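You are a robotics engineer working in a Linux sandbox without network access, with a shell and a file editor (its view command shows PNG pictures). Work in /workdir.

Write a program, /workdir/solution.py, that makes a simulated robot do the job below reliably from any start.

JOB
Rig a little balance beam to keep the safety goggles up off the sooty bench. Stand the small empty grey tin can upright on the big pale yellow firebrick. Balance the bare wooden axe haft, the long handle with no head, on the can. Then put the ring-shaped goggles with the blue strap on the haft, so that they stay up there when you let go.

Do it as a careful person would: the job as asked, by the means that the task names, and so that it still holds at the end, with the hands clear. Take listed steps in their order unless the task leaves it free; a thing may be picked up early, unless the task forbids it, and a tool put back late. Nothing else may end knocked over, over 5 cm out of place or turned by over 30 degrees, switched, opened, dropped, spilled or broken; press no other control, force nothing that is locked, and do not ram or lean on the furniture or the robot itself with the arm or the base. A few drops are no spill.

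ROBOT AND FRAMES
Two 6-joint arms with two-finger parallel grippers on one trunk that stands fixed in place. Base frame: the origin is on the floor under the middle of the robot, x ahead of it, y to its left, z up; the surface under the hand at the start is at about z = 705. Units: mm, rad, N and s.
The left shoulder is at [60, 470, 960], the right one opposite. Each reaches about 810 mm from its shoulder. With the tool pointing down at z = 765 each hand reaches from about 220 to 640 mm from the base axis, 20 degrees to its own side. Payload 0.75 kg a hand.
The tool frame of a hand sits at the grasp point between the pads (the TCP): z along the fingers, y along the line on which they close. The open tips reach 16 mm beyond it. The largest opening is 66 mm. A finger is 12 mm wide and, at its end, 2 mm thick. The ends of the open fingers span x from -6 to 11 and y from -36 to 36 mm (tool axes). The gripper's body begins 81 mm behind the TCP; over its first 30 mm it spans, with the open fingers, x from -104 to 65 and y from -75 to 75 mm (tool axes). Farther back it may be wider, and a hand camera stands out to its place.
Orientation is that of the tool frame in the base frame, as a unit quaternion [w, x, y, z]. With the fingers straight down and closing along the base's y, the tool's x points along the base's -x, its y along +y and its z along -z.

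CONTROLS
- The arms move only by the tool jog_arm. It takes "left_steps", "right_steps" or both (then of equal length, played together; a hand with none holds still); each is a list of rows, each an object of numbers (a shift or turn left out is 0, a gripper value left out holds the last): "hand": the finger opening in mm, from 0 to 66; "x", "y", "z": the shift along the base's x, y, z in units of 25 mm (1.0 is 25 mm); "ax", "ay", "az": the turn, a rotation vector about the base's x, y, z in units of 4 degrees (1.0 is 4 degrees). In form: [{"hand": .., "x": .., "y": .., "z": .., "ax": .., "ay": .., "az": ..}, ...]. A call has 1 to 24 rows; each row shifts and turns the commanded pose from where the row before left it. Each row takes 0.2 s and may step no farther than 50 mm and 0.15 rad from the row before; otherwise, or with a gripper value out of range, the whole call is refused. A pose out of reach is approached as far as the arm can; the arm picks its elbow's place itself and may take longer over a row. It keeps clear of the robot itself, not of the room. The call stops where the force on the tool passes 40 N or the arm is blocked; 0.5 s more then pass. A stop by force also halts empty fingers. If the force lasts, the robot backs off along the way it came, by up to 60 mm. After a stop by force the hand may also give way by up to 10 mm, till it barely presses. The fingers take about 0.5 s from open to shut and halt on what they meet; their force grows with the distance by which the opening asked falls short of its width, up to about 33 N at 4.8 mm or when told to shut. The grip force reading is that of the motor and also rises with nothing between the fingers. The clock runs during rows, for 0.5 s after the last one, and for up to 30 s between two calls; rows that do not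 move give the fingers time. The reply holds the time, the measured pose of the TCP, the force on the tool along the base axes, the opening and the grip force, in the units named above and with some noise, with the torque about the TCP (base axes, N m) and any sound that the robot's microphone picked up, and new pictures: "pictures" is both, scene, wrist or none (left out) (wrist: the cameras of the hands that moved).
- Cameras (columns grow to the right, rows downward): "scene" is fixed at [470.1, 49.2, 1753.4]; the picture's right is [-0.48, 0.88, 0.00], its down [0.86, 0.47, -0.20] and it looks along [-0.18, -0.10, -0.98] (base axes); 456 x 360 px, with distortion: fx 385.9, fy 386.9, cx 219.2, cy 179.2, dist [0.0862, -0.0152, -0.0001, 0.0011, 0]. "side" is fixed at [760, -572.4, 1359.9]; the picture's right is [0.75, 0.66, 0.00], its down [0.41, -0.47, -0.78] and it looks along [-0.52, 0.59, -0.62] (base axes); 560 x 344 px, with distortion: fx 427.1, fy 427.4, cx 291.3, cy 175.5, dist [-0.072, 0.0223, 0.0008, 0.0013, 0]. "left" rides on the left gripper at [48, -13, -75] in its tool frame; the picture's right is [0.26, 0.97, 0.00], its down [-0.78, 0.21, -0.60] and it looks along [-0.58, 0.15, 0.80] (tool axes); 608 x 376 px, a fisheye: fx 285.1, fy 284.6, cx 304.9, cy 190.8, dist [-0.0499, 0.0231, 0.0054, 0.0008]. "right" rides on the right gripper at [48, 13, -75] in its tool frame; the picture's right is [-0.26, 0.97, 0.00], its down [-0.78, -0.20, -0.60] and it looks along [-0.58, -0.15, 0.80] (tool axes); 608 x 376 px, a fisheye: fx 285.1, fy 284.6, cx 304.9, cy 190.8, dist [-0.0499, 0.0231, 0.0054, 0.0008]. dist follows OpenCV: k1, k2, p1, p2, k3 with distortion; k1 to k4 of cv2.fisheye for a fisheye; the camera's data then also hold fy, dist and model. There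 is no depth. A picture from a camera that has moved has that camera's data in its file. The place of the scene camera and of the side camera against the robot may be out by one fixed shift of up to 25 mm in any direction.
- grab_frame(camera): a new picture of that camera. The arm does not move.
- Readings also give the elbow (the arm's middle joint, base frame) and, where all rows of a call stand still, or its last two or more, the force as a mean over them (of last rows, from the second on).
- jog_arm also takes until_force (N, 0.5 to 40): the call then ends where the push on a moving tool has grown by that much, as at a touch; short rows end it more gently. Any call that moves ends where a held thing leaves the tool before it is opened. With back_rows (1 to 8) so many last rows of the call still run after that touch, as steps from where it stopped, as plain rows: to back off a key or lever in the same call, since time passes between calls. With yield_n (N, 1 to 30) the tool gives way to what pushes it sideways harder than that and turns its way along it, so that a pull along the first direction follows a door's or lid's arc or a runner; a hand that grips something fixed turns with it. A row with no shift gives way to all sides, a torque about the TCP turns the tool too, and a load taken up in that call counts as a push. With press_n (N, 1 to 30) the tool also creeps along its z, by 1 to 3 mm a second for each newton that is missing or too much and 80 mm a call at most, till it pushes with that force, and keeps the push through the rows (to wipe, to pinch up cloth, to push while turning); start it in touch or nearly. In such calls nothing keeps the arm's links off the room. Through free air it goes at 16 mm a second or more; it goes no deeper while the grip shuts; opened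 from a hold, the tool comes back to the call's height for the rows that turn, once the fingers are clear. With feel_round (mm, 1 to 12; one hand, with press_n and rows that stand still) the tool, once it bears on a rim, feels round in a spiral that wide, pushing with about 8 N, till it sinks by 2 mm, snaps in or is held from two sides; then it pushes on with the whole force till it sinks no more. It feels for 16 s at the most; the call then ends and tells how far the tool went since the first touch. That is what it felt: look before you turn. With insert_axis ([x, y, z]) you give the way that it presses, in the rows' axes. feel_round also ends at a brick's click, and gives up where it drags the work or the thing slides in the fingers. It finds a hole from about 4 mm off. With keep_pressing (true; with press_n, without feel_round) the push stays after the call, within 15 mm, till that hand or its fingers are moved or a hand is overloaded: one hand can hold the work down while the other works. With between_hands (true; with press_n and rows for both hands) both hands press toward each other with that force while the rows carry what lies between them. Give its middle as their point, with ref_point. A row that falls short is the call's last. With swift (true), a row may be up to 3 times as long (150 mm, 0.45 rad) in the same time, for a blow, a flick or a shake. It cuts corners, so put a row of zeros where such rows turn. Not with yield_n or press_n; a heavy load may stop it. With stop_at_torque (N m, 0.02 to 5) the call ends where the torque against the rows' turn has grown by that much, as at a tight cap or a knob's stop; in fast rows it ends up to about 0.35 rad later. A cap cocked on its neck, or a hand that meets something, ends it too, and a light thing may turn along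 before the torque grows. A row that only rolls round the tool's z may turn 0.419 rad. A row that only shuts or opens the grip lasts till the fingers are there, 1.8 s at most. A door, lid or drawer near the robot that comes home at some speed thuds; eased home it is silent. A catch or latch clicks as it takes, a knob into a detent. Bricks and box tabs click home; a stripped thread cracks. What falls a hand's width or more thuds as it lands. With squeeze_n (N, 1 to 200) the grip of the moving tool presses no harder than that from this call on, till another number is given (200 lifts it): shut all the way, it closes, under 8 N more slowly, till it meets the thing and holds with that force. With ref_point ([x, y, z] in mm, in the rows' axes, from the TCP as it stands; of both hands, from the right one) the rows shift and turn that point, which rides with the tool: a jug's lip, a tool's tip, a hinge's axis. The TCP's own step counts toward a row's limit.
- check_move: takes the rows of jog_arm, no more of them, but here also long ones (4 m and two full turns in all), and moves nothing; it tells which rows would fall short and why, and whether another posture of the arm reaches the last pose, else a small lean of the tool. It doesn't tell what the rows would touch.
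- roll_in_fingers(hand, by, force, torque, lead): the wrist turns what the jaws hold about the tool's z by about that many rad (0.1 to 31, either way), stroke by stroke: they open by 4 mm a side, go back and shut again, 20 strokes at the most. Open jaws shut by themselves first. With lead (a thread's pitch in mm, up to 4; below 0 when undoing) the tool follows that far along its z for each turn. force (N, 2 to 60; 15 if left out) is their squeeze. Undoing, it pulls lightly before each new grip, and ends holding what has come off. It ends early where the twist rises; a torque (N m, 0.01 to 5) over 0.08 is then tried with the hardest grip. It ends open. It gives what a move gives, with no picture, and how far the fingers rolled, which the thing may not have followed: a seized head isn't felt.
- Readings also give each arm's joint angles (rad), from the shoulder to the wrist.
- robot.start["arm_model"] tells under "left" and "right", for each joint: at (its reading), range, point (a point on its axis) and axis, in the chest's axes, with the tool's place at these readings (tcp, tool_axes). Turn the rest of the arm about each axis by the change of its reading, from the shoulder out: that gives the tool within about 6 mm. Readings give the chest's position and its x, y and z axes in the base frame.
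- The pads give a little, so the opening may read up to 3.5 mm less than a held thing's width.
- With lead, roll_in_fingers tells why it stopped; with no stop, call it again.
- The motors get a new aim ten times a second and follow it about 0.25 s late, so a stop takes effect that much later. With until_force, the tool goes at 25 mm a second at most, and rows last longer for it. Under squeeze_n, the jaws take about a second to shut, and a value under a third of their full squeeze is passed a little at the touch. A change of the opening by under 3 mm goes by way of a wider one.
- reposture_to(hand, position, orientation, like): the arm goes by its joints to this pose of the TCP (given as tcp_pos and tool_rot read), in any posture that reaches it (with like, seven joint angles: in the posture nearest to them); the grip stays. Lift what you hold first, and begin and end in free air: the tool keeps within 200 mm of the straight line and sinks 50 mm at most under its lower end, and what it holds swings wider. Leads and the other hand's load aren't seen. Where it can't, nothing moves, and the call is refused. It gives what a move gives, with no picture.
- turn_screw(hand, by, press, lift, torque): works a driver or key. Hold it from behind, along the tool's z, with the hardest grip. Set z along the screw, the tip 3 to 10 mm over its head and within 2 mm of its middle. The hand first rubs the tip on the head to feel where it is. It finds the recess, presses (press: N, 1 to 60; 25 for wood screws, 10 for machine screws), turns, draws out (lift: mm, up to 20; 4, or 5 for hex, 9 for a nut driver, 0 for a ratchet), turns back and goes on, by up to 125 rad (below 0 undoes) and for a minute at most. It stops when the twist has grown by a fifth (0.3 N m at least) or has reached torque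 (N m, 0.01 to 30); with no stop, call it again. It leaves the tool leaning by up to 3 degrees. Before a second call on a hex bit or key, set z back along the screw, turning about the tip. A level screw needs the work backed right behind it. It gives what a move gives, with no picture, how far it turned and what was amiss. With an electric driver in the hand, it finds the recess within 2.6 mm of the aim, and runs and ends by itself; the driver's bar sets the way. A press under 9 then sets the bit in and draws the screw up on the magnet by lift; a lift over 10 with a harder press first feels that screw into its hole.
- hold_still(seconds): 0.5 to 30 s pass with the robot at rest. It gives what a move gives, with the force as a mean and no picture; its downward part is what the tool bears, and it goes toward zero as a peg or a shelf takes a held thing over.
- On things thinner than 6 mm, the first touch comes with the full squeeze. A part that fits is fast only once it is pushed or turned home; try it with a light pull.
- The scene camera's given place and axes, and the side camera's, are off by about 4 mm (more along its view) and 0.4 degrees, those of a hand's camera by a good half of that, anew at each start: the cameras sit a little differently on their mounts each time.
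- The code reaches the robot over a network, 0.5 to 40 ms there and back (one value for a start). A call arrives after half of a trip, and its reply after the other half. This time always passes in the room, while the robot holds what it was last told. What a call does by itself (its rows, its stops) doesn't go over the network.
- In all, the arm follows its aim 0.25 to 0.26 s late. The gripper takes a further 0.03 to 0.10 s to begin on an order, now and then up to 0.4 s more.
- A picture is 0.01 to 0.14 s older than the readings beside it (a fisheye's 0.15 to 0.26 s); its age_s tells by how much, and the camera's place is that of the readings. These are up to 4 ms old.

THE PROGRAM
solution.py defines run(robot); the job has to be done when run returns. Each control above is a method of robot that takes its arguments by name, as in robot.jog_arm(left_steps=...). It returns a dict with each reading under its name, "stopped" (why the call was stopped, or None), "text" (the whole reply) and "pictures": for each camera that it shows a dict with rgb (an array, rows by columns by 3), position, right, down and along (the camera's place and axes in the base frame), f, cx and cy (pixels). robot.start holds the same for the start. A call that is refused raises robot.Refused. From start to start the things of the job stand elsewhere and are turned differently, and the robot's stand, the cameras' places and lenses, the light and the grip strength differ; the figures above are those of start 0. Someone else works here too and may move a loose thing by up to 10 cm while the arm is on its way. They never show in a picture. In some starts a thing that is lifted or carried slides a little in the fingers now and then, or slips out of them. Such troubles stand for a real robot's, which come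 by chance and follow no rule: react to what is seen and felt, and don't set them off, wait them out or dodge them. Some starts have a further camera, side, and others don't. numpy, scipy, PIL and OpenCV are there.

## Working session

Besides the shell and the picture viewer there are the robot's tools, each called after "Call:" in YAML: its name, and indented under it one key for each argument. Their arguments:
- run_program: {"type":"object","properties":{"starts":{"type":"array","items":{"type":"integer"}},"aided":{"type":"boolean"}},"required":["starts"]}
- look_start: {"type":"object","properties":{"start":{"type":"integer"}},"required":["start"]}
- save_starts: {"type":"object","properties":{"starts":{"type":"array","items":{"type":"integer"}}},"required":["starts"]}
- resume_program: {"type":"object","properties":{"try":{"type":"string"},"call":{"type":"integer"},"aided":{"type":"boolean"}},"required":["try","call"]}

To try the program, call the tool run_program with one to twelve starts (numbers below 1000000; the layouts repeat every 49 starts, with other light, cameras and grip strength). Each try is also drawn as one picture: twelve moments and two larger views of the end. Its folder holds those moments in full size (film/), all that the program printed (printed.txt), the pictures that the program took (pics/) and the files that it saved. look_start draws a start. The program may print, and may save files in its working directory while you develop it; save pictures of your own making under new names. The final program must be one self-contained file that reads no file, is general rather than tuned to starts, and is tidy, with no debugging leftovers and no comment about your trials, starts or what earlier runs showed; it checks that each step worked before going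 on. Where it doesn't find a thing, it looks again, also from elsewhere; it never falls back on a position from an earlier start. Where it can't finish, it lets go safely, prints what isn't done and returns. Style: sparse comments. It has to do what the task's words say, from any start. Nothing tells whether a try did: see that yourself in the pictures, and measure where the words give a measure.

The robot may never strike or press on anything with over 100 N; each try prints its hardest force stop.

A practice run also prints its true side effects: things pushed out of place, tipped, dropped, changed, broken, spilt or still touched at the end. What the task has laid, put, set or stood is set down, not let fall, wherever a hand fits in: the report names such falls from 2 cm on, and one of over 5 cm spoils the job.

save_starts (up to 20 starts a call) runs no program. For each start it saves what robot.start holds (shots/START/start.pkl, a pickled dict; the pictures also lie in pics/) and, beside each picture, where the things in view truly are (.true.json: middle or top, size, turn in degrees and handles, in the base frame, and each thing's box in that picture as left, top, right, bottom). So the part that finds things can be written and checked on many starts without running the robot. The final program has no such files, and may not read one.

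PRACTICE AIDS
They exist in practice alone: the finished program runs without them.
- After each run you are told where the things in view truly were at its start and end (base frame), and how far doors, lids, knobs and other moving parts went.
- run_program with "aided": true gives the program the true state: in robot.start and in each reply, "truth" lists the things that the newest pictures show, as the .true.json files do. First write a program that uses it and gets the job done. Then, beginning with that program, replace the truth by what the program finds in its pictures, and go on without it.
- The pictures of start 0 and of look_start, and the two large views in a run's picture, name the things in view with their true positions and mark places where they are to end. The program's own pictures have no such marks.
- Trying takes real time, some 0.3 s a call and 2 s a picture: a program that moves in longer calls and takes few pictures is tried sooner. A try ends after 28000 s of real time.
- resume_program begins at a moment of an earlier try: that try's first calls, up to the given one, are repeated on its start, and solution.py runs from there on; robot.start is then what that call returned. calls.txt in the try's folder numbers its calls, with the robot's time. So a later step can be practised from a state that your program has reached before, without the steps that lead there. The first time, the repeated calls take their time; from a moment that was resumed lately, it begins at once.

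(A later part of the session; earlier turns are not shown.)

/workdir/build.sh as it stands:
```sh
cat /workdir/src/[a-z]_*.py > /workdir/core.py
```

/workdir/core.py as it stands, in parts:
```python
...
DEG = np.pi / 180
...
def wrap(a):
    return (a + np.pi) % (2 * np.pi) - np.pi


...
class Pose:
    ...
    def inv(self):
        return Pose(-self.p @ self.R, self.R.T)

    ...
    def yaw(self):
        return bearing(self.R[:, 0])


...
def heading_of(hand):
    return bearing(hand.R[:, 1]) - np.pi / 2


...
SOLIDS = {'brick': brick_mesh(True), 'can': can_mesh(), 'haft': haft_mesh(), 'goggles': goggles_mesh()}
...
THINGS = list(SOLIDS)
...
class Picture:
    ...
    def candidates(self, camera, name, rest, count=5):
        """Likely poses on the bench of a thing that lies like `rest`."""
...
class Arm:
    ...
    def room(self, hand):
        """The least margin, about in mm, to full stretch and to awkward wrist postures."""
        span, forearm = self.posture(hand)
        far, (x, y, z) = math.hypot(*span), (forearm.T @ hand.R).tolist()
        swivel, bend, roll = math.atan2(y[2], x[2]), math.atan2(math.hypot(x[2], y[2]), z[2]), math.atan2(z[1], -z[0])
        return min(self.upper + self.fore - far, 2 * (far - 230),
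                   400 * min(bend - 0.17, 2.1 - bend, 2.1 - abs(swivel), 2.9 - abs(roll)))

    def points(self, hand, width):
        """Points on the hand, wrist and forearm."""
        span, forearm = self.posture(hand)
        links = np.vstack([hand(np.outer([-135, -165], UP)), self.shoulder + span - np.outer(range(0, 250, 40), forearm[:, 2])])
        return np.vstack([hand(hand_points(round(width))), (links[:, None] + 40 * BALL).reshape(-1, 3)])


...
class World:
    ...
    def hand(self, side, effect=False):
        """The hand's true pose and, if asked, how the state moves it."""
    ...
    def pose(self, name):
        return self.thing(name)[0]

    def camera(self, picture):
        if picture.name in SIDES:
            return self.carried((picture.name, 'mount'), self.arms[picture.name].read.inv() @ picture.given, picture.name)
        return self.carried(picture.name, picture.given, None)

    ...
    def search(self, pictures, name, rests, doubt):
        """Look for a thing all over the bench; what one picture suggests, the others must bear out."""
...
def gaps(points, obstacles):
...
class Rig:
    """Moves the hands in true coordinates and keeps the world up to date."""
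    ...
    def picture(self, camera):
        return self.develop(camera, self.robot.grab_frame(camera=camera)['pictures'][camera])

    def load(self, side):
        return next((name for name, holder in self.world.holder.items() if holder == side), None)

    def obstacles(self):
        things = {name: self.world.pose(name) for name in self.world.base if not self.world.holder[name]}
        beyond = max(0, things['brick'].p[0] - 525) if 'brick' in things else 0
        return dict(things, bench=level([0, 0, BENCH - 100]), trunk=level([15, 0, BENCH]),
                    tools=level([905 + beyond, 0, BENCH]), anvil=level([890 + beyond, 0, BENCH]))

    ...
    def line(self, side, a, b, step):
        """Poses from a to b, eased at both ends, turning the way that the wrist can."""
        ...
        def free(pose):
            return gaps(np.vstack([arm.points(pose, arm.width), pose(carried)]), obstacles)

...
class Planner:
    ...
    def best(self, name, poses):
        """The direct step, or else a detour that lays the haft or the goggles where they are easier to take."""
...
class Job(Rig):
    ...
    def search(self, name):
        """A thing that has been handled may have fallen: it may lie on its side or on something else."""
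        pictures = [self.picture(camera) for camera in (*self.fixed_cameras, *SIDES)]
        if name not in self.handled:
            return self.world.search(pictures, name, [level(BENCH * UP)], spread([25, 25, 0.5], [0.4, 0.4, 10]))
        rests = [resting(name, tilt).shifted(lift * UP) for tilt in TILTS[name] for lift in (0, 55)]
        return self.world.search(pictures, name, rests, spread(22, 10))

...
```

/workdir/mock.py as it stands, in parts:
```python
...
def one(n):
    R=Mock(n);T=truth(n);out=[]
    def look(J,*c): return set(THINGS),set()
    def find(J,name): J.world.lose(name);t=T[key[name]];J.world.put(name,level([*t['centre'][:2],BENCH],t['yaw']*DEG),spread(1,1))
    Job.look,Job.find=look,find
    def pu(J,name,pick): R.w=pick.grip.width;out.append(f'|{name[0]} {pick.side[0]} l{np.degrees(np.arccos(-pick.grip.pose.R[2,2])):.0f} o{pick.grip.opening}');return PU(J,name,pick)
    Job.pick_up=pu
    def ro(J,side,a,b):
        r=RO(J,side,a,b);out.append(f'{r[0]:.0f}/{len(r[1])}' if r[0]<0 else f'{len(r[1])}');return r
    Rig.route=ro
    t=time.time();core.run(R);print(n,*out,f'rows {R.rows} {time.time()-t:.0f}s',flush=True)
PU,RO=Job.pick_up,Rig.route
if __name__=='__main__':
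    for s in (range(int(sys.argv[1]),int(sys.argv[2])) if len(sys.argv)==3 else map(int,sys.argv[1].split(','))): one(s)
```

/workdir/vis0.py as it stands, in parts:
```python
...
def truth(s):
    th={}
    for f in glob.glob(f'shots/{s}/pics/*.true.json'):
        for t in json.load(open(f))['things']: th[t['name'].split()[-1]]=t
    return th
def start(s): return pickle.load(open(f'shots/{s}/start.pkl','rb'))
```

```bash
cd /workdir; python3 - <<'E'
s=open('mock.py').read()
s=s.replace("    Rig.route=ro\n","""    Rig.route=ro
    def wa(J,busy):
        r=WA(J,busy);h=J.world.hand(r[0]);out.append(f'W{len(r)} {np.linalg.norm((h.p-J.world.pose("haft").p)[:2]):.0f}');return r
    Job.watch=wa
""").replace("PU,RO=Job.pick_up,Rig.route","PU,RO,WA=Job.pick_up,Rig.route,Job.watch")
open('mock.py','w').write(s)
E
(python3 mock.py 0 25 > v/m1.txt 2>&1 &) ; python3 mock.py 25 49 > v/m2.txt 2>&1; sleep 20; cat v/m1.txt v/m2.txt | cut -c1-200
```

```text
0 2 2 |c r l25 o42 2 3 2 |g l l0 o66 2 4 2 |h l l40 o56 3 3 2 |g l l30 o66 2 5 2 2 W2 180 2 2 rows 813 14s
1 2 2 |c r l30 o42 2 3 2 |h r l30 o56 2 4 2 |g l l40 o66 2 4 2 2 W2 180 2 2 rows 598 8s
2 2 2 |c r l40 o42 2 3 2 |g l l25 o66 2 4 2 |h r l40 o56 2 4 2 |g l l0 o66 2 4 2 2 W2 180 2 2 rows 799 13s
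3 2 2 |c r l45 o42 2 3 2 |h l l20 o56 3 4 2 |g l l0 o66 2 4 W1 44 2 rows 590 8s
4 2 2 |c r l20 o42 2 3 2 |h r l25 o56 3 4 2 |g l l50 o66 2 4 2 2 W2 180 2 2 rows 564 8s
5 2 2 |c r l35 o42 2 3 2 |h l l5 o56 3 5 2 |h r l35 o56 3 3 2 |g l l40 o66 2 4 2 2 W2 180 2 2 rows 773 20s
6 2 2 |c r l40 o42 2 3 2 |h r l40 o56 2 3 2 |g l l50 o66 2 4 2 2 W2 180 2 2 rows 549 7s
7 2 2 |c r l20 o42 2 3 2 |g l l0 o66 2 2 2 |h r l25 o56 -3/3 4 2 |g l l45 o66 2 4 2 2 W2 180 2 2 rows 781 14s
8 2 2 |c r l55 o42 2 3 2 |g l l0 o40 2 2 2 |h l l20 o56 2 4 2 |g l l0 o66 2 4 W1 44 2 rows 723 16s
9 2 2 |c r l40 o42 2 3 2 |g l l0 o66 2 4 2 |h l l45 o56 2 4 2 |g l l40 o66 2 4 2 2 W2 180 2 2 rows 815 20s
10 2 2 |c r l25 o42 2 3 2 |g l l5 o66 2 2 2 |h r l25 o56 3 3 2 |g l l15 o66 2 4 2 2 W2 180 2 2 rows 762 13s
11 2 2 |c r l35 o42 2 3 2 |h r l35 o56 3 3 2 |g l l40 o66 2 4 2 2 W2 180 2 2 rows 549 8s
12 2 2 |c r l40 o42 2 3 2 |h r l40 o56 2 3 2 |g l l55 o66 2 4 2 2 W2 180 2 2 rows 515 8s
13 2 2 |c r l30 o42 2 3 2 |h l l30 o56 3 3 2 |g l l15 o66 2 4 W1 44 2 rows 497 8s
14 2 2 |c r l20 o42 2 3 2 |h r l25 o56 2 4 2 |g l l40 o66 2 5 2 2 W2 180 2 2 rows 577 11s
15 2 2 |c r l40 o42 2 3 2 |g l l0 o66 2 2 2 |h r l45 o56 2 3 2 |g l l55 o66 2 4 2 2 W2 180 2 2 rows 721 12s
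16 2 2 |c r l35 o42 2 3 2 |h r l35 o56 -2/4 4 2 |g l l45 o66 2 4 2 2 W2 180 2 2 rows 597 11s
17 2 2 |c r l45 o42 2 3 2 |h l l25 o56 2 3 2 |g l l20 o66 2 4 W1 44 2 rows 483 10s
18 2 2 |c r l30 o42 2 3 2 |h r l35 o56 2 4 2 |g l l45 o66 2 4 2 2 W2 180 2 2 rows 595 9s
19 2 2 |c r l35 o42 2 3 2 |h r l40 o56 2 4 2 |g l l55 o66 2 4 2 2 W2 180 2 2 rows 571 9s
20 2 2 |c r l45 o42 2 3 2 |h r l45 o56 2 3 2 |g l l45 o66 2 4 2 2 W2 180 2 2 rows 519 8s
21 2 2 |c r l15 o42 2 3 2 |h r l25 o56 3 4 2 |g l l55 o66 3 4 2 2 W2 180 2 2 rows 591 10s
22 2 2 |c r l35 o42 2 3 2 |h l l30 o56 3 3 2 |g l l20 o66 2 4 2 2 W2 180 2 2 rows 533 9s
23 2 2 |c r l20 o42 2 3 2 |h l l5 o56 2 5 2 |h r l25 o56 3 3 2 |g l l50 o66 2 4 2 2 W2 180 2 2 rows 765 15s
25 2 2 |c r l55 o42 2 4 2 |h l l30 o56 2 3 2 |g l l15 o66 2 5 2 2 W2 215 2 2 rows 542 7s
26 2 2 |c r l55 o42 2 3 2 |g l l0 o66 2 2 2 |h l l40 o56 2 3 2 |g l l20 o66 2 5 2 2 W2 180 2 2 rows 764 10s
27 2 2 |c r l15 o42 2 3 2 |h l l25 o56 2 -2/5 2 |g l l20 o66 2 5 2 2 W2 180 2 2 rows 556 7s
28 2 2 |c r l35 o42 2 3 2 |h r l40 o56 2 3 2 |g l l35 o66 2 4 2 2 W2 180 2 2 rows 514 6s
29 2 2 |c r l25 o42 2 3 2 |h r l30 o56 2 4 2 |g l l45 o66 2 5 2 2 W2 180 2 2 rows 590 8s
30 2 2 |c r l5 o42 2 3 2 |h r l15 o56 2 3 2 |g l l55 o66 -13/4 4 2 2 W2 180 2 2 rows 527 8s
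31 2 2 |c r l25 o42 2 3 2 |h l l25 o56 3 4 2 |g l l15 o66 2 4 2 2 W2 180 2 2 rows 580 9s
32 2 2 |c r l10 o42 2 3 2 |h r l20 o56 2 4 2 |g l l55 o66 2 4 2 2 W2 180 2 2 rows 604 9s
33 2 2 |c r l45 o42 2 3 2 |h r l45 o56 2 4 2 |g l l40 o66 2 4 2 2 W2 180 2 2 rows 554 8s
34 2 2 |c r l20 o42 2 3 2 |g l l5 o66 2 2 2 |h r l25 o56 2 3 2 |g l l50 o66 2 4 2 2 W2 180 2 2 rows 728 10s
35 2 2 |c r l25 o42 2 3 2 |h r l25 o56 2 4 2 |g l l45 o66 2 4 2 2 W2 180 2 2 rows 549 10s
36 2 2 |c r l50 o42 2 3 2 |h r l45 o56 2 3 2 |g l l45 o66 2 4 2 2 W2 180 2 2 rows 517 8s
37 2 2 |c r l15 o42 2 3 2 |h r l20 o56 2 3 2 |g l l40 o66 2 4 2 2 W2 180 2 2 rows 577 10s
38 2 2 |c r l35 o42 2 3 2 |h r l35 o56 2 3 2 |g l l40 o66 2 4 2 2 W2 180 2 2 rows 514 9s
39 2 2 |c r l45 o42 2 3 2 |h l l15 o42 2 3 2 |g l l0 o66 2 4 W1 44 2 rows 515 12s
40 2 2 |c r l40 o42 2 3 2 |g l l0 o66 2 2 2 |h r l40 o56 2 3 2 |g l l50 o66 2 4 2 2 W2 180 2 2 rows 726 12s
41 2 2 |c r l35 o42 2 3 2 |g l l0 o66 2 2 2 |h r l40 o56 3 3 2 |g l l55 o66 2 4 2 2 W2 180 2 2 rows 737 13s
42 2 2 |c r l25 o42 2 3 2 |h l l15 o56 3 5 2 |g l l10 o66 2 4 W1 44 2 rows 578 13s
Trouble: there is no clear way for the left hand
Trouble: there is no clear way for the left hand
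Trouble: there is no clear way for the left hand
Trouble: there is no clear way for the left hand
Trouble: there is no clear way for the left hand
Trouble: there is no clear way for the left hand
Trouble: there is no clear way for the left hand
Trouble: there is no clear way for the left hand
Trouble: there is no clear way for the left hand
Trouble: there is no clear way for the left hand
Trouble: there is no clear way for the left hand
Not done: goggles on the haft.
43 2 2 |c r l45 o42 2 3 2 |h l l35 o56 4 3 2 |g l l25 o66 2 -21/4 2 2 |g l l25 o66 2 -21/4 2 2 |g l l25 o66 2 -21/4 2 2 |g l l25 o66 2 -21/4 2 2 |g l l25 o66 2 -21/4 2 2 |g l l25 o66 2 -21/4 2 2 |g l 
44 2 2 |c r l30 o42 2 3 2 |h r l30 o56 3 3 2 |g l l30 o66 2 4 2 2 W2 180 2 2 rows 545 8s
45 2 2 |c r l30 o42 2 3 2 |g l l0 o66 2 2 2 |h r l30 o56 2 3 2 |g l l40 o66 2 4 2 2 W2 180 2 2 rows 744 11s
46 2 2 |c r l40 o42 2 3 2 |h r l40 o56 2 4 2 |g l l35 o66 2 4 2 2 W2 180 2 2 rows 587 10s
47 2 2 |c r l45 o42 2 3 2 |h l l15 o56 2 4 2 |h r l45 o56 3 3 2 |g l l50 o66 2 4 2 2 W2 180 2 2 rows 738 24s
48 2 2 |c r l45 o42 2 4 2 |h l l25 o56 3 4 2 |g l l25 o66 2 4 W1 44 2 rows 541 10s
```

```bash
cd /workdir; cat > t13.py <<'E'
import sys,mock
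from core import *
RO=mock.RO
def ro(J,side,a,b):
    r=RO(J,side,a,b)
    if r[0]<-8:
        print('route',r[0],[np.round(p.p).astype(int).tolist() for p in r[1]],J.load(side))
        ob=J.obstacles();print({k:(np.round(v.p).astype(int).tolist(),round(np.degrees(v.yaw()))) for k,v in ob.items()})
        arm=J.arms[side];load=J.load(side);carried=(a.inv()@J.world.pose(load))(SOLIDS[load].points) if load else np.empty((0,3))
        for leg in zip(r[1],r[1][1:]):
            for p in J.line(side,*leg,40): print(np.round(p.p),round(np.degrees(heading_of(p))),gaps(np.vstack([arm.points(p,arm.width),p(carried)]),ob).round(),round(arm.room(p)))
        raise SystemExit
    return r
mock.RO=ro
mock.one(int(sys.argv[1]))
E
python3 t13.py 43; python3 t13.py 30
```

```text
route -21.141804793838993 [[357, 361, 790], [357, 441, 790], [357, 441, 985], [494, 83, 985]] goggles
{'brick': ([505, 41, 705], 102), 'can': ([505, 41, 769], 30), 'haft': ([505, 41, 888], -75), 'bench': ([0, 0, 605], 0), 'trunk': ([15, 0, 705], 0), 'tools': ([905, 0, 705], 0), 'anvil': ([890, 0, 705], 0)}
[357. 381. 790.] 31 [112. 189.  68.  25.  35. 132. 217.] 62
[357. 421. 790.] 31 [150. 226. 101.  25.  35. 132. 217.] 26
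[357. 441. 790.] 31 [170. 245. 119.  25.  35. 132. 217.] 12
[357. 441. 803.] 31 [170. 244. 119.  38.  35. 132. 217.] 14
[357. 441. 829.] 31 [170. 244. 114.  64.  35. 137. 217.] 22
[357. 441. 868.] 31 [175. 244.  83. 103.  36. 152. 217.] 44
[357. 441. 907.] 31 [188. 244.  62. 142.  50. 174. 217.] 77
[357. 441. 946.] 31 [207. 244.  59. 181.  74. 201. 217.] 118
[357. 441. 972.] 31 [223. 245.  59. 207.  83. 221. 217.] 150
[357. 441. 985.] 31 [232. 247.  60. 220.  85. 231. 217.] 167
[361. 430. 985.] 31 [224. 235.  49. 221.  89. 229. 213.] 176
[369. 408. 985.] 30 [209. 212.  29. 223.  96. 226. 205.] 196
[382. 376. 985.] 28 [190. 178.  19. 223. 108. 222. 194.] 230
[394. 343. 985.] 27 [176. 144.  21. 223. 119. 219. 183.] 243
[406. 311. 985.] 25 [168. 111.  23. 223. 131. 216. 172.] 223
[419. 278. 985.] 24 [167.  81.  21. 223. 141. 213. 161.] 201
[431. 246. 985.] 22 [170.  58.  17. 223. 150. 211. 150.] 179
[444. 213. 985.] 21 [165.  52.  19. 223. 159. 210. 139.] 156
[456. 181. 985.] 19 [161.  54.  20. 223. 169. 208. 129.] 132
[469. 148. 985.] 18 [159.  57.  21. 223. 179. 203. 118.] 107
[481. 116. 985.] 16 [159.  47.  23. 223. 190. 198. 108.] 81
[490.  94. 985.] 15 [159.  43.  24. 223. 197. 195. 101.] 64
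[494.  83. 985.] 15 [159.  42.  25. 223. 201. 194.  98.] 55
route -13.0 [[300, 480, 1080], [331, 271, 1080], [331, 271, 835], [331, 191, 835]] None
{'brick': ([486, -125, 705], 96), 'can': ([483, -97, 769], -30), 'haft': ([483, -97, 888], -120), 'goggles': ([410, 233, 705], -111), 'bench': ([0, 0, 605], 0), 'trunk': ([15, 0, 705], 0), 'tools': ([905, 0, 705], 0), 'anvil': ([890, 0, 705], 0)}
[ 301.  475. 1080.] 2 [554. 535. 449. 315. 359. 149. 437. 366.] 194
[ 302.  464. 1080.] 5 [545. 525. 440. 311. 358. 149. 434. 370.] 212
[ 305.  448. 1080.] 11 [531. 512. 428. 304. 358. 148. 430. 377.] 221
[ 307.  432. 1080.] 16 [517. 497. 416. 298. 357. 148. 426. 384.] 227
[ 309.  416. 1080.] 21 [503. 478. 404. 292. 357. 148. 422. 383.] 231
[ 312.  400. 1080.] 27 [490. 460. 392. 288. 356. 148. 419. 377.] 233
[ 314.  384. 1080.] 32 [475. 442. 380. 285. 356. 149. 416. 372.] 231
[ 317.  367. 1080.] 37 [460. 425. 365. 282. 356. 149. 413. 368.] 226
[ 319.  351. 1080.] 42 [445. 408. 350. 281. 356. 149. 410. 363.] 218
[ 321.  335. 1080.] 48 [432. 391. 335. 280. 356. 150. 407. 360.] 201
[ 324.  319. 1080.] 53 [419. 374. 320. 280. 356. 151. 404. 356.] 167
[ 326.  303. 1080.] 58 [404. 355. 306. 281. 357. 151. 401. 353.] 130
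[ 328.  287. 1080.] 64 [385. 336. 292. 281. 357. 151. 399. 351.] 89
[ 330.  276. 1080.] 67 [372. 324. 283. 281. 357. 148. 398. 346.] 61
[ 331.  271. 1080.] 69 [366. 318. 279. 282. 358. 147. 397. 343.] 46
[ 331.  271. 1066.] 69 [355. 308. 271. 268. 344. 134. 386. 337.] 58
[ 331.  271. 1039.] 69 [333. 290. 255. 241. 317. 110. 365. 327.] 83
[331. 271. 998.] 69 [302. 266. 236. 200. 276.  75. 335. 315.] 119
[331. 271. 957.] 69 [273. 246. 221. 159. 235.  40. 308. 306.] 155
[331. 271. 917.] 69 [246. 231. 212. 118. 194.  15. 284. 300.] 175
[331. 271. 876.] 69 [220. 224. 208.  77. 153.   6. 261. 300.] 147
[331. 271. 849.] 69 [203. 223. 208.  50. 126.   6. 248. 300.] 129
[331. 271. 835.] 69 [196. 223. 208.  37. 113.   6. 242. 300.] 120
[331. 251. 835.] 69 [180. 205. 198.  37. 113.   6. 242. 300.] 126
[331. 211. 835.] 69 [152. 171. 179.  37. 113.   6. 242. 300.] 139
[331. 191. 835.] 69 [140. 155. 169.  37. 113.   6. 242. 300.] 125
```

```bash
cd /workdir; cat > sub.py <<'E'
def sub(f,a,b):
    f=f if '.' in f else [x for x in __import__('glob').glob(f'src/{f}_*.py')][0]
    s=open(f).read();assert s.count(a)==1,(f,a,s.count(a));open(f,'w').write(s.replace(a,b))
E
python3 - <<'E'
from sub import sub
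sub('e',"least = min(least, np.min(free(pose) - wanted) + 3, arm.room(pose) - min(40, *(0.6 * room for *_, room in ends)))",
"easy = min(40, *(0.6 * room for *_, room in ends))\n                least = min(least, np.min(free(pose) - wanted) + 3, 16 * (arm.room(pose) - easy) / max(easy, 10))")
sub('e',"for d in (80, 170) for way","for d in (45, 90, 170) for way")
sub('g',"(180, 215, 250), (0, 0.3, -0.3), (45 * DEG, 55 * DEG, 35 * DEG)):","(180, 215), (0, 0.3, -0.3, 0.6, -0.6), (45 * DEG, 55 * DEG, 35 * DEG)):")
E
sh build.sh; python3 mock.py 3,8,13,17,39,42,43,48,30,27 2>&1 | cut -c1-200
```

```text
3 2 2 |c r l45 o42 2 3 2 |h l l20 o56 3 4 2 |g l l0 o66 2 4 2 2 W2 180 2 2 rows 636 6s
8 2 2 |c r l55 o42 2 3 2 |g l l0 o40 2 2 2 |h l l20 o56 2 4 2 |g l l0 o66 2 4 2 2 W2 180 2 2 rows 771 13s
13 2 2 |c r l30 o42 2 3 2 |h l l30 o56 3 3 2 |g l l15 o66 2 4 2 2 W2 180 2 2 rows 543 7s
17 2 2 |c r l45 o42 2 3 2 |h l l25 o56 2 3 2 |g l l20 o66 2 4 2 2 W2 180 2 2 rows 529 8s
39 2 2 |c r l45 o42 2 3 2 |h l l15 o42 2 3 2 |g l l0 o66 2 4 2 2 W2 180 2 2 rows 561 8s
42 2 2 |c r l25 o42 2 3 2 |h l l15 o56 3 5 2 |g l l10 o66 2 4 2 2 W2 180 2 2 rows 621 9s
43 2 2 |c r l45 o42 2 3 2 |h l l35 o56 4 3 2 |g l l25 o66 2 5 2 2 W2 180 2 2 rows 536 6s
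48 2 2 |c r l45 o42 2 4 2 |h l l25 o56 3 4 2 |g l l25 o66 2 4 2 2 W2 180 2 2 rows 587 8s
30 2 2 |c r l5 o42 2 3 2 |h r l15 o56 2 3 2 |g l l55 o66 -7/4 4 2 2 W2 180 2 2 rows 526 7s
27 2 2 |c r l15 o42 2 3 2 |h l l25 o56 2 -2/5 2 |g l l20 o66 2 5 2 2 W2 180 2 2 rows 555 5s
```

Call:
run_program:
  starts: [3,7,14,23,43,47]
  aided: true

```text
start 3: the program ran to its end; ended at 8 s after 6 calls; force stops 0; side effects: none; picture: runs/016_start3/film.png
truly, at the start (base frame, mm): tin water can middle [493.0, -383.0, 765.0], turned 116.0 degrees; yellow firebrick middle [494.0, 28.0, 737.0], turned 90.0 degrees; hickory axe haft middle [291.0, 313.0, 716.0], turned 94.0 degrees; safety goggles middle [510.0, 295.0, 742.0], turned -2.0 degrees
truly, at the end (base frame, mm): tin water can middle [493.0, -383.0, 765.0], turned 116.0 degrees; yellow firebrick middle [494.0, 28.0, 737.0], turned 90.0 degrees; hickory axe haft middle [291.0, 313.0, 716.0], turned 94.0 degrees; safety goggles middle [510.0, 295.0, 742.0], turned -2.0 degrees; beeswax tin middle [380.0, -620.0, 716.0], turned -90.0 degrees; vice jaw middle [202.0, 740.0, 775.0], slid to 0.0 (shut 0.0, open 80.0); outside callipers middle [428.0, 668.0, 709.0], turned 90.0 degrees; calliper leg middle [450.0, 636.0, 707.0], turned to 0.0 degrees (shut 0.0, open 60.0)
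truly, parts that move: vice jaw slides from 0 (shut) to 80 (open) mm: 0 at the start, 0 to 0 on the way, 0 at the end; calliper leg turns from 0 (shut) to 60 (open) degrees: 0 at the start, 0 to 0 on the way, 0 at the end
Traceback (most recent call last):

start 7: the program ran to its end; ended at 7 s after 6 calls; force stops 0; side effects: none; picture: runs/016_start7/film.png
truly, at the start (base frame, mm): tin water can middle [474.0, -337.0, 765.0], turned -2.0 degrees; yellow firebrick middle [494.0, -61.0, 737.0], turned 95.0 degrees; hickory axe haft middle [310.0, -235.0, 716.0], turned -90.0 degrees; safety goggles middle [481.0, 223.0, 742.0], turned -62.0 degrees; centre punch middle [635.0, 50.0, 711.0], turned 0.0 degrees; forge door middle [735.0, -600.0, 887.0], turned to 0.0 degrees (shut 0.0, open 100.0); round hot punch middle [680.0, 15.0, 714.0], turned 0.0 degrees; beeswax tin middle [380.0, -620.0, 716.0], turned -90.0 degrees; cross-pein hammer middle [665.0, 340.0, 721.0], turned -90.0 degrees
truly, at the end (base frame, mm): tin water can middle [474.0, -337.0, 765.0], turned -2.0 degrees; yellow firebrick middle [494.0, -61.0, 737.0], turned 95.0 degrees; hickory axe haft middle [310.0, -235.0, 716.0], turned -90.0 degrees; safety goggles middle [481.0, 223.0, 742.0], turned -62.0 degrees; beeswax tin middle [380.0, -620.0, 716.0], turned -90.0 degrees; vice jaw middle [202.0, 740.0, 775.0], slid to 0.0 (shut 0.0, open 80.0); outside callipers middle [428.0, 668.0, 709.0], turned 90.0 degrees; calliper leg middle [450.0, 636.0, 707.0], turned to 0.0 degrees (shut 0.0, open 60.0)
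truly, parts that move: forge door turns from 0 (shut) to 100 (open) degrees: 0 at the start, 0 to 0 on the way, 0 at the end; vice jaw slides from 0 (shut) to 80 (open) mm: 0 at the start, 0 to 0 on the way, 0 at the end; calliper leg turns from 0 (shut) to 60 (open) degrees: 0 at the start, 0 to 0 on the way, 0 at the end
Traceback (most recent call last):

start 14: the program ran to its end; ended at 7 s after 6 calls; force stops 0; side effects: none; picture: runs/016_start14/film.png
truly, at the start (base frame, mm): tin water can middle [512.0, -270.0, 765.0], turned 97.0 degrees; yellow firebrick middle [490.0, -46.0, 737.0], turned -107.0 degrees; hickory axe haft middle [355.0, -262.0, 716.0], turned -92.0 degrees; safety goggles middle [487.0, 278.0, 742.0], turned 64.0 degrees; lid middle [755.0, -310.0, 781.0], turned -90.0 degrees; forge door middle [735.0, -600.0, 887.0], turned to 0.0 degrees (shut 0.0, open 100.0); centre punch middle [635.0, 50.0, 711.0], turned 0.0 degrees; beeswax tin middle [380.0, -620.0, 716.0], turned -90.0 degrees; ball-pein hammer middle [650.0, -267.0, 717.0], turned 90.0 degrees; borax tub middle [755.0, -310.0, 744.0], turned -90.0 degrees; round hot punch middle [680.0, 15.0, 714.0], turned 0.0 degrees; bottom fuller middle [750.0, -200.0, 749.0], turned -90.0 degrees; cross-pein hammer middle [665.0, 340.0, 721.0], turned -90.0 degrees
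truly, at the end (base frame, mm): tin water can middle [512.0, -270.0, 765.0], turned 97.0 degrees; yellow firebrick middle [490.0, -46.0, 737.0], turned -107.0 degrees; hickory axe haft middle [355.0, -262.0, 716.0], turned -92.0 degrees; safety goggles middle [487.0, 278.0, 742.0], turned 64.0 degrees; beeswax tin middle [380.0, -620.0, 716.0], turned -90.0 degrees; vice jaw middle [202.0, 740.0, 775.0], slid to 0.0 (shut 0.0, open 80.0); outside callipers middle [428.0, 668.0, 709.0], turned 90.0 degrees; calliper leg middle [450.0, 636.0, 707.0], turned to 0.0 degrees (shut 0.0, open 60.0); wax brush middle [372.0, -716.0, 711.0], turned -5.0 degrees
truly, parts that move: forge door turns from 0 (shut) to 100 (open) degrees: 0 at the start, 0 to 0 on the way, 0 at the end; vice jaw slides from 0 (shut) to 80 (open) mm: 0 at the start, 0 to 0 on the way, 0 at the end; calliper leg turns from 0 (shut) to 60 (open) degrees: 0 at the start, 0 to 0 on the way, 0 at the end
Traceback (most recent call last):

start 23: the program ran to its end; ended at 7 s after 6 calls; force stops 0; side effects: none; picture: runs/016_start23/film.png
truly, at the start (base frame, mm): tin water can middle [429.0, -376.0, 765.0], turned -94.0 degrees; yellow firebrick middle [503.0, -95.0, 737.0], turned -102.0 degrees; hickory axe haft middle [337.0, 198.0, 716.0], turned 85.0 degrees; safety goggles middle [499.0, 174.0, 742.0], turned -177.0 degrees
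truly, at the end (base frame, mm): tin water can middle [429.0, -376.0, 765.0], turned -94.0 degrees; yellow firebrick middle [503.0, -95.0, 737.0], turned -102.0 degrees; hickory axe haft middle [337.0, 198.0, 716.0], turned 85.0 degrees; safety goggles middle [499.0, 174.0, 742.0], turned -177.0 degrees; vice jaw middle [202.0, 690.0, 775.0], slid to 0.0 (shut 0.0, open 80.0); outside callipers middle [428.0, 619.0, 709.0], turned 90.0 degrees; calliper leg middle [450.0, 586.0, 707.0], turned to 0.0 degrees (shut 0.0, open 60.0); beeswax tin middle [380.0, -670.0, 716.0], turned -90.0 degrees; vice screw bar middle [127.0, 690.0, 751.0], turned to 0.0 degrees (shut 0.0, open 200.0)
truly, parts that move: vice jaw slides from 0 (shut) to 80 (open) mm: 0 at the start, 0 to 0 on the way, 0 at the end; calliper leg turns from 0 (shut) to 60 (open) degrees: 0 at the start, 0 to 0 on the way, 0 at the end; vice screw bar turns from 0 (shut) to 200 (open) degrees: 0 at the start, 0 to 0 on the way, 0 at the end
Traceback (most recent call last):

start 43: the program ran to its end; ended at 7 s after 6 calls; force stops 0; side effects: none; picture: runs/016_start43/film.png
truly, at the start (base frame, mm): tin water can middle [493.0, -215.0, 765.0], turned 55.0 degrees; yellow firebrick middle [505.0, 41.0, 737.0], turned 102.0 degrees; hickory axe haft middle [318.0, -112.0, 716.0], turned -91.0 degrees; safety goggles middle [387.0, 310.0, 742.0], turned -149.0 degrees; ball-pein hammer middle [650.0, -267.0, 717.0], turned 90.0 degrees; centre punch middle [635.0, 50.0, 711.0], turned 0.0 degrees; round hot punch middle [680.0, 15.0, 714.0], turned 0.0 degrees; bottom fuller middle [750.0, -200.0, 749.0], turned -90.0 degrees; lid middle [755.0, -310.0, 781.0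], turned -90.0 degrees
truly, at the end (base frame, mm): tin water can middle [493.0, -215.0, 765.0], turned 55.0 degrees; yellow firebrick middle [505.0, 41.0, 737.0], turned 102.0 degrees; hickory axe haft middle [318.0, -112.0, 716.0], turned -91.0 degrees; safety goggles middle [387.0, 310.0, 742.0], turned -149.0 degrees; beeswax tin middle [380.0, -620.0, 716.0], turned -90.0 degrees; vice jaw middle [202.0, 740.0, 775.0], slid to 0.0 (shut 0.0, open 80.0); outside callipers middle [428.0, 668.0, 709.0], turned 90.0 degrees; calliper leg middle [450.0, 636.0, 707.0], turned to 0.0 degrees (shut 0.0, open 60.0)
truly, parts that move: vice jaw slides from 0 (shut) to 80 (open) mm: 0 at the start, 0 to 0 on the way, 0 at the end; calliper leg turns from 0 (shut) to 60 (open) degrees: 0 at the start, 0 to 0 on the way, 0 at the end
Traceback (most recent call last):

start 47: the program ran to its end; ended at 7 s after 6 calls; force stops 0; side effects: none; picture: runs/016_start47/film.png
truly, at the start (base frame, mm): tin water can middle [538.0, -340.0, 765.0], turned 80.0 degrees; yellow firebrick middle [539.0, 16.0, 737.0], turned 74.0 degrees; hickory axe haft middle [396.0, 242.0, 716.0], turned 87.0 degrees; safety goggles middle [540.0, 260.0, 742.0], turned 1.0 degrees
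truly, at the end (base frame, mm): tin water can middle [538.0, -340.0, 765.0], turned 80.0 degrees; yellow firebrick middle [539.0, 16.0, 737.0], turned 74.0 degrees; hickory axe haft middle [396.0, 242.0, 716.0], turned 87.0 degrees; safety goggles middle [540.0, 260.0, 742.0], turned 1.0 degrees; vice jaw middle [252.0, 740.0, 775.0], slid to 0.0 (shut 0.0, open 80.0); beeswax tin middle [430.0, -620.0, 716.0], turned -90.0 degrees; vice screw bar middle [177.0, 740.0, 751.0], turned to 0.0 degrees (shut 0.0, open 200.0); outside callipers middle [478.0, 669.0, 709.0], turned 90.0 degrees
truly, parts that move: vice jaw slides from 0 (shut) to 80 (open) mm: 0 at the start, 0 to 0 on the way, 0 at the end; vice screw bar turns from 0 (shut) to 200 (open) degrees: 0 at the start, 0 to 0 on the way, 0 at the end
Traceback (most recent call last):
```

```bash
cd /workdir; tail -15 runs/016_start3/out.txt
```

```text
                                                                                      ~^^^^^^^^^^
  File "/workdir/core.py", line 1099, in find
    if self.search(name):
       ~~~~~~~~~~~^^^^^^
  File "/workdir/core.py", line 1093, in search
    return self.world.search(pictures, name, [level(BENCH * UP)], spread([25, 25, 0.5], [0.4, 0.4, 10]))
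           ~~~~~~~~~~~~~~~~~^^^^^^^^^^^^^^^^^^^^^^^^^^^^^^^^^^^^^^^^^^^^^^^^^^^^^^^^^^^^^^^^^^^^^^^^^^^^
  File "/workdir/dev.py", line 55, in sea2
    t=time.time();r=sea(W,pics,name,*a,**k);T=robot.truth.get(name)
                    ~~~^^^^^^^^^^^^^^^^^^^^
  File "/workdir/core.py", line 698, in search
    tried += [self.pose(name)] * (score > 4)
             ~~~~~~~~~~~~~~~~~~^~~~~~~~~~~~~
TypeError: can't multiply sequence by non-int of type 'numpy.bool'
```

```bash
cd /workdir; python3 - <<'E'
from sub import sub
sub('d',"""                        tried += [self.pose(name)] * (score > 4)
""","""                        if score > 4:
                            tried.append(self.pose(name))
""")
E
sh build.sh; cat > t14.py <<'E'
import sys,time
from core import *
from vis0 import truth,start
key={'brick':'firebrick','can':'can','haft':'haft','goggles':'goggles'}
class R:
    def grab_frame(s,camera): return s.start
for s in range(int(sys.argv[1]),int(sys.argv[2])):
    r=R();r.start=start(s)
    if len(sys.argv)>3: r.start['pictures'].pop('side',None)
    J=Job(r);T=truth(s);o=f'{s} {len(J.fixed_cameras)}';t=time.time()
    for n in THINGS:
        if J.search(n) and key[n] in T:
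            p=J.world.pose(n);e=np.linalg.norm((p.p-T[key[n]]['centre'])[:2]);y=wrap(p.yaw()-T[key[n]]['yaw']*DEG)
            if n in('brick','haft'): y=wrap(2*y)/2
            o+=f' {n[0]}{e:.0f}'+(f'/{abs(y)/DEG:.0f}' if n!='can' else '')+('!!!' if e>30 or (n!='can' and abs(y)>.2) else '')
        else: o+=f' {n[0]}--'+('' if key[n] in T else '?')
    print(o,f'{time.time()-t:.0f}s',flush=True)
E
python3 t14.py 0 14 > v/m1.txt & python3 t14.py 14 28 noside > v/m2.txt; wait; cat v/m1.txt v/m2.txt
```

```text
Still running in the background as job /tmp/bash_jobs.1000/61c776035df1 (pid 4533).
```

```bash
cd /workdir; cat v/m1.txt v/m2.txt; top -bn1 | head -15
```

```text
0 2 b4/0 c6 h4/0 g4/0 58s
1 2 b3/0 c6 h4/0 g2/0 67s
2 2 b2/0 c5 h5/0 g2/0 65s
3 2 b4/0 c6 h5/0 g5/0 58s
4 2 b7/0 c4 h7/0 g6/1 78s
5 2 b3/0 c4 h5/0 g3/0 53s
6 2 b3/0 c3 h3/0 g2/0 42s
7 2 b3/0 c5 h2/0 g3/1 40s
8 2 b6/0 c4 h7/0 g5/0 25s
9 2 b4/0 c6 h6/0 g5/0 28s
10 2 b5/0 c9 h11/0 g5/0 29s
11 2 b1/0 c3 h5/0 g7/1 28s
12 2 b5/0 c6 h8/0 g9/1 26s
14 1 b3/0 c3 h3/0 g2/2 23s
15 1 b6/1 c6 h11/2 g6/2 29s
16 1 b11/0 c9 h9/0 g8/0 29s
17 1 b5/0 c7 h5/0 g5/0 34s
18 1 b15/0 c15 h19/1 g15/0 25s
19 1 b3/0 c5 h8/0 g6/0 41s
20 1 b8/0 c11 h14/0 g10/1 31s
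21 1 b5/0 c7 h5/0 g4/1 34s
22 1 b1/0 c2 h2/0 g3/1 31s
23 1 b4/0 c10 h9/0 g10/0 41s
24 1 b0/0 c5 h3/0 g3/1 46s
25 1 b7/0 c7 h5/0 g10/0 32s
26 1 b8/0 c4 h2/0 g3/1 29s
27 1 b3/1 c4 h6/0 g7/1 31s
top - 23:25:16 up  4:24,  0 users,  load average: 1.82, 2.57, 1.81
Tasks: 76 total, 2 running, 74 sleep, 0 d-sleep, 0 stopped, 0 zombie
%Cpu(s): 76.2 us,  2.4 sy,  0.0 ni, 21.4 id,  0.0 wa,  0.0 hi,  0.0 si,  0.0 st 
MiB Mem :   3987.3 total,   3400.3 free,    421.9 used,    389.0 buff/cache     
MiB Swap:      0.0 total,      0.0 free,      0.0 used.   3565.3 avail Mem 

  PID USER      PR  NI    VIRT    RES    SHR S  %CPU  %MEM     TIME+ COMMAND
 4539 agent     20   0  634840 166420  56404 R 147.3   4.1  11:15.02 python3.13
  439 root      20   0   22308  16612   5540 S   4.9   0.4   5:16.26 python3.13
    1 root      10 -10   67656  13100   9816 S   0.0   0.3   1:09.08 process_a+
    2 root      20   0       0      0      0 S   0.0   0.0   0:00.00 kthreadd
    3 root      20   0       0      0      0 S   0.0   0.0   0:00.00 pool_work+
    4 root       0 -20       0      0      0 I   0.0   0.0   0:00.00 kworker/R+
    5 root       0 -20       0      0      0 I   0.0   0.0   0:00.00 kworker/R+
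    6 root       0 -20       0      0      0 I   0.0   0.0   0:00.00 kworker/R+
```

```bash
cd /workdir; pkill -f t14.py; python3 - <<'E'
from sub import sub
sub('d',"""            for pose in picture.candidates(self.camera(picture)[0], name, rest):
                if all(""","""            if len(rests) == 1 and best[0] > 5:
                break
            for pose in picture.candidates(self.camera(picture)[0], name, rest):
                if all(""")
sub('b',"rest, count=5)","rest, count=4)")
E
sh build.sh; export OMP_NUM_THREADS=1 OPENBLAS_NUM_THREADS=1; python3 t14.py 28 40 > v/m1.txt & python3 t14.py 40 56 noside > v/m2.txt; wait; cat v/m1.txt v/m2.txt
```

```text
28 2 b5/0 c6 h5/0 g2/0 7s
29 2 b3/0 c2 h721/1!!! g7/1 5s
30 2 b9/1 c7 h7/0 g9/0 8s
31 2 b8/0 c10 h8/1 g7/1 12s
32 2 b6/0 c5 h18/0 g14/2 10s
33 2 b4/0 c4 h6/0 g4/1 9s
34 2 b6/0 c8 h7/0 g3/0 10s
35 2 b4/1 c5 h3/0 g3/0 9s
36 2 b9/0 c10 h6/0 g4/0 11s
37 2 b6/0 c9 h7/0 g7/1 10s
38 2 b7/0 c3 h3/0 g5/1 10s
39 2 b9/0 c9 h6/0 g4/0 12s
40 1 b6/0 c11 h3/1 g0/1 7s
41 1 b4/0 c2 h3/0 g3/0 5s
42 1 b7/0 c6 h13/1 g8/0 4s
43 1 b5/1 c6 h38/1!!! g4/1 7s
44 1 b6/0 c6 h6/0 g4/1 8s
45 1 b8/0 c6 h33/1!!! g22/1 13s
46 1 b11/0 c8 h4/0 g6/0 9s
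47 1 b9/0 c1 h3/0 g5/1 8s
48 1 b4/0 c4 h6/0 g4/0 6s
49 1 b8/1 c6 h9/0 g11/1 6s
50 1 b8/0 c4 h8/0 g3/1 7s
51 1 b6/1 c7 h4/0 g4/1 11s
52 1 b5/0 c7 h8/0 g7/0 9s
53 1 b4/0 c4 h5/0 g4/0 11s
54 1 b4/1 c6 h5/0 g5/1 9s
55 1 b2/1 c9 h4/1 g6/1 7s
```

Call:
run_program:
  starts: [3,7,14,23,43,47]
  aided: true

```text
start 3: the program ran to its end; ended at 387 s after 258 calls; force stops 0; side effects: none; picture: runs/017_start3/film.png
truly, at the start (base frame, mm): tin water can middle [493.0, -383.0, 765.0], turned 116.0 degrees; yellow firebrick middle [494.0, 28.0, 737.0], turned 90.0 degrees; hickory axe haft middle [291.0, 313.0, 716.0], turned 94.0 degrees; safety goggles middle [510.0, 295.0, 742.0], turned -2.0 degrees
truly, at the end (base frame, mm): tin water can middle [493.0, 57.0, 829.0], turned -91.0 degrees; yellow firebrick middle [494.0, 28.0, 737.0], turned 90.0 degrees; hickory axe haft middle [493.0, 53.0, 899.0], turned -42.0 degrees; safety goggles middle [505.0, 43.0, 937.0], turned -131.0 degrees; beeswax tin middle [380.0, -620.0, 716.0], turned -90.0 degrees; vice jaw middle [202.0, 740.0, 775.0], slid to 0.0 (shut 0.0, open 80.0); outside callipers middle [428.0, 668.0, 709.0], turned 90.0 degrees; calliper leg middle [450.0, 636.0, 707.0], turned to 0.0 degrees (shut 0.0, open 60.0)
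truly, parts that move: vice jaw slides from 0 (shut) to 80 (open) mm: 0 at the start, 0 to 0 on the way, 0 at the end; calliper leg turns from 0 (shut) to 60 (open) degrees: 0 at the start, 0 to 0 on the way, 0 at the end; forge door turns from 0 (shut) to 100 (open) degrees: 0 at the start, 0 to 0 on the way, 0 at the end
Trouble: brick moved

start 7: the program ran to its end; ended at 405 s after 308 calls; force stops 0; side effects: none; picture: runs/017_start7/film.png
truly, at the start (base frame, mm): tin water can middle [474.0, -337.0, 765.0], turned -2.0 degrees; yellow firebrick middle [494.0, -61.0, 737.0], turned 95.0 degrees; hickory axe haft middle [310.0, -235.0, 716.0], turned -90.0 degrees; safety goggles middle [481.0, 223.0, 742.0], turned -62.0 degrees; centre punch middle [635.0, 50.0, 711.0], turned 0.0 degrees; forge door middle [735.0, -600.0, 887.0], turned to 0.0 degrees (shut 0.0, open 100.0); round hot punch middle [680.0, 15.0, 714.0], turned 0.0 degrees; beeswax tin middle [380.0, -620.0, 716.0], turned -90.0 degrees; cross-pein hammer middle [665.0, 340.0, 721.0], turned -90.0 degrees
truly, at the end (base frame, mm): tin water can middle [494.0, -60.0, 829.0], turned 59.0 degrees; yellow firebrick middle [494.0, -61.0, 737.0], turned 95.0 degrees; hickory axe haft middle [494.0, -61.0, 899.0], turned -121.0 degrees; safety goggles middle [484.0, -78.0, 937.0], turned 150.0 degrees; beeswax tin middle [380.0, -620.0, 716.0], turned -90.0 degrees; vice jaw middle [202.0, 740.0, 775.0], slid to 0.0 (shut 0.0, open 80.0); outside callipers middle [428.0, 668.0, 709.0], turned 90.0 degrees; calliper leg middle [450.0, 636.0, 707.0], turned to 0.0 degrees (shut 0.0, open 60.0); wax brush middle [372.0, -716.0, 711.0], turned -5.0 degrees
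truly, parts that move: forge door turns from 0 (shut) to 100 (open) degrees: 0 at the start, 0 to 0 on the way, 0 at the end; vice jaw slides from 0 (shut) to 80 (open) mm: 0 at the start, 0 to 0 on the way, 0 at the end; calliper leg turns from 0 (shut) to 60 (open) degrees: 0 at the start, 0 to 0 on the way, 0 at the end

start 14: the program ran to its end; ended at 320 s after 232 calls; force stops 0; side effects: none; picture: runs/017_start14/film.png
truly, at the start (base frame, mm): tin water can middle [512.0, -270.0, 765.0], turned 97.0 degrees; yellow firebrick middle [490.0, -46.0, 737.0], turned -107.0 degrees; hickory axe haft middle [355.0, -262.0, 716.0], turned -92.0 degrees; safety goggles middle [487.0, 278.0, 742.0], turned 64.0 degrees; lid middle [755.0, -310.0, 781.0], turned -90.0 degrees; forge door middle [735.0, -600.0, 887.0], turned to 0.0 degrees (shut 0.0, open 100.0); centre punch middle [635.0, 50.0, 711.0], turned 0.0 degrees; beeswax tin middle [380.0, -620.0, 716.0], turned -90.0 degrees; ball-pein hammer middle [650.0, -267.0, 717.0], turned 90.0 degrees; borax tub middle [755.0, -310.0, 744.0], turned -90.0 degrees; round hot punch middle [680.0, 15.0, 714.0], turned 0.0 degrees; bottom fuller middle [750.0, -200.0, 749.0], turned -90.0 degrees; cross-pein hammer middle [665.0, 340.0, 721.0], turned -90.0 degrees
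truly, at the end (base frame, mm): tin water can middle [489.0, -47.0, 829.0], turned -136.0 degrees; yellow firebrick middle [490.0, -46.0, 737.0], turned -107.0 degrees; hickory axe haft middle [489.0, -48.0, 899.0], turned -121.0 degrees; safety goggles middle [481.0, -65.0, 937.0], turned 150.0 degrees; beeswax tin middle [380.0, -620.0, 716.0], turned -90.0 degrees; vice jaw middle [202.0, 740.0, 775.0], slid to 0.0 (shut 0.0, open 80.0); outside callipers middle [428.0, 668.0, 709.0], turned 90.0 degrees; calliper leg middle [450.0, 636.0, 707.0], turned to 0.0 degrees (shut 0.0, open 60.0)
truly, parts that move: forge door turns from 0 (shut) to 100 (open) degrees: 0 at the start, 0 to 0 on the way, 0 at the end; vice jaw slides from 0 (shut) to 80 (open) mm: 0 at the start, 0 to 0 on the way, 0 at the end; calliper leg turns from 0 (shut) to 60 (open) degrees: 0 at the start, 0 to 0 on the way, 0 at the end

start 23: the program ran to its end; ended at 395 s after 284 calls; force stops 0; side effects: none; picture: runs/017_start23/film.png
truly, at the start (base frame, mm): tin water can middle [429.0, -376.0, 765.0], turned -94.0 degrees; yellow firebrick middle [503.0, -95.0, 737.0], turned -102.0 degrees; hickory axe haft middle [337.0, 198.0, 716.0], turned 85.0 degrees; safety goggles middle [499.0, 174.0, 742.0], turned -177.0 degrees
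truly, at the end (base frame, mm): tin water can middle [510.0, -69.0, 829.0], turned -71.0 degrees; yellow firebrick middle [503.0, -95.0, 737.0], turned -102.0 degrees; hickory axe haft middle [512.0, -61.0, 899.0], turned -119.0 degrees; safety goggles middle [500.0, -87.0, 937.0], turned 150.0 degrees; vice jaw middle [202.0, 690.0, 775.0], slid to 0.0 (shut 0.0, open 80.0); beeswax tin middle [380.0, -670.0, 716.0], turned -90.0 degrees; outside callipers middle [428.0, 619.0, 709.0], turned 90.0 degrees; calliper leg middle [450.0, 586.0, 707.0], turned to 0.0 degrees (shut 0.0, open 60.0); vice screw bar middle [127.0, 690.0, 751.0], turned to 0.0 degrees (shut 0.0, open 200.0)
truly, parts that move: vice jaw slides from 0 (shut) to 80 (open) mm: 0 at the start, 0 to 0 on the way, 0 at the end; calliper leg turns from 0 (shut) to 60 (open) degrees: 0 at the start, 0 to 0 on the way, 0 at the end; vice screw bar turns from 0 (shut) to 200 (open) degrees: 0 at the start, 0 to 0 on the way, 0 at the end

start 43: the program ran to its end; ended at 253 s after 136 calls; force stops 0; side effects: none; picture: runs/017_start43/film.png
truly, at the start (base frame, mm): tin water can middle [493.0, -215.0, 765.0], turned 55.0 degrees; yellow firebrick middle [505.0, 41.0, 737.0], turned 102.0 degrees; hickory axe haft middle [318.0, -112.0, 716.0], turned -91.0 degrees; safety goggles middle [387.0, 310.0, 742.0], turned -149.0 degrees; ball-pein hammer middle [650.0, -267.0, 717.0], turned 90.0 degrees; centre punch middle [635.0, 50.0, 711.0], turned 0.0 degrees; round hot punch middle [680.0, 15.0, 714.0], turned 0.0 degrees; bottom fuller middle [750.0, -200.0, 749.0], turned -90.0 degrees; lid middle [755.0, -310.0, 781.0], turned -90.0 degrees
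truly, at the end (base frame, mm): tin water can middle [493.0, -215.0, 765.0], turned 55.0 degrees; yellow firebrick middle [505.0, 41.0, 737.0], turned 102.0 degrees; hickory axe haft middle [318.0, -112.0, 716.0], turned -91.0 degrees; safety goggles middle [387.0, 310.0, 742.0], turned -149.0 degrees; beeswax tin middle [380.0, -620.0, 716.0], turned -90.0 degrees; vice jaw middle [202.0, 740.0, 775.0], slid to 0.0 (shut 0.0, open 80.0); outside callipers middle [428.0, 668.0, 709.0], turned 90.0 degrees; calliper leg middle [450.0, 636.0, 707.0], turned to 0.0 degrees (shut 0.0, open 60.0)
truly, parts that move: vice jaw slides from 0 (shut) to 80 (open) mm: 0 at the start, 0 to 0 on the way, 0 at the end; calliper leg turns from 0 (shut) to 60 (open) degrees: 0 at the start, 0 to 0 on the way, 0 at the end
Trouble: can moved
Trouble: can moved
Trouble: can moved
Trouble: can moved
Trouble: haft moved
Trouble: can moved
Trouble: haft moved
Trouble: haft moved
Trouble: can moved
Trouble: can moved
Trouble: can moved
Not done: can on the brick.
Not done: haft on the can.
Not done: goggles on the haft.

start 47: the program ran to its end; ended at 517 s after 344 calls; force stops 0; side effects: none; picture: runs/017_start47/film.png
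truly, at the start (base frame, mm): tin water can middle [538.0, -340.0, 765.0], turned 80.0 degrees; yellow firebrick middle [539.0, 16.0, 737.0], turned 74.0 degrees; hickory axe haft middle [396.0, 242.0, 716.0], turned 87.0 degrees; safety goggles middle [540.0, 260.0, 742.0], turned 1.0 degrees
truly, at the end (base frame, mm): tin water can middle [539.0, 15.0, 829.0], turned -97.0 degrees; yellow firebrick middle [539.0, 16.0, 737.0], turned 74.0 degrees; hickory axe haft middle [336.0, 8.0, 716.0], turned -93.0 degrees; safety goggles middle [388.0, 354.0, 742.0], turned 90.0 degrees; vice jaw middle [252.0, 740.0, 775.0], slid to 0.0 (shut 0.0, open 80.0); beeswax tin middle [430.0, -620.0, 716.0], turned -90.0 degrees
truly, parts that move: vice jaw slides from 0 (shut) to 80 (open) mm: 0 at the start, 0 to 0 on the way, 0 at the end; vice screw bar turns from 0 (shut) to 200 (open) degrees: 0 at the start, 0 to 0 on the way, 0 at the end; forge door turns from 0 (shut) to 100 (open) degrees: 0 at the start, 0 to 0 on the way, 0 at the end; calliper leg turns from 0 (shut) to 60 (open) degrees: 0 at the start, 0 to 0 on the way, 0 at the end
in the hand
Trouble: no way to take the haft
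Trouble: no way to take the haft
Trouble: no way to take the haft
Trouble: no way to take the haft
Trouble: no way to take the haft
Trouble: no way to take the haft
Trouble: no way to take the haft
Trouble: no way to take the haft
Trouble: no way to take the haft
Trouble: no way to take the haft
Not done: haft on the can.
Not done: goggles on the haft.
```

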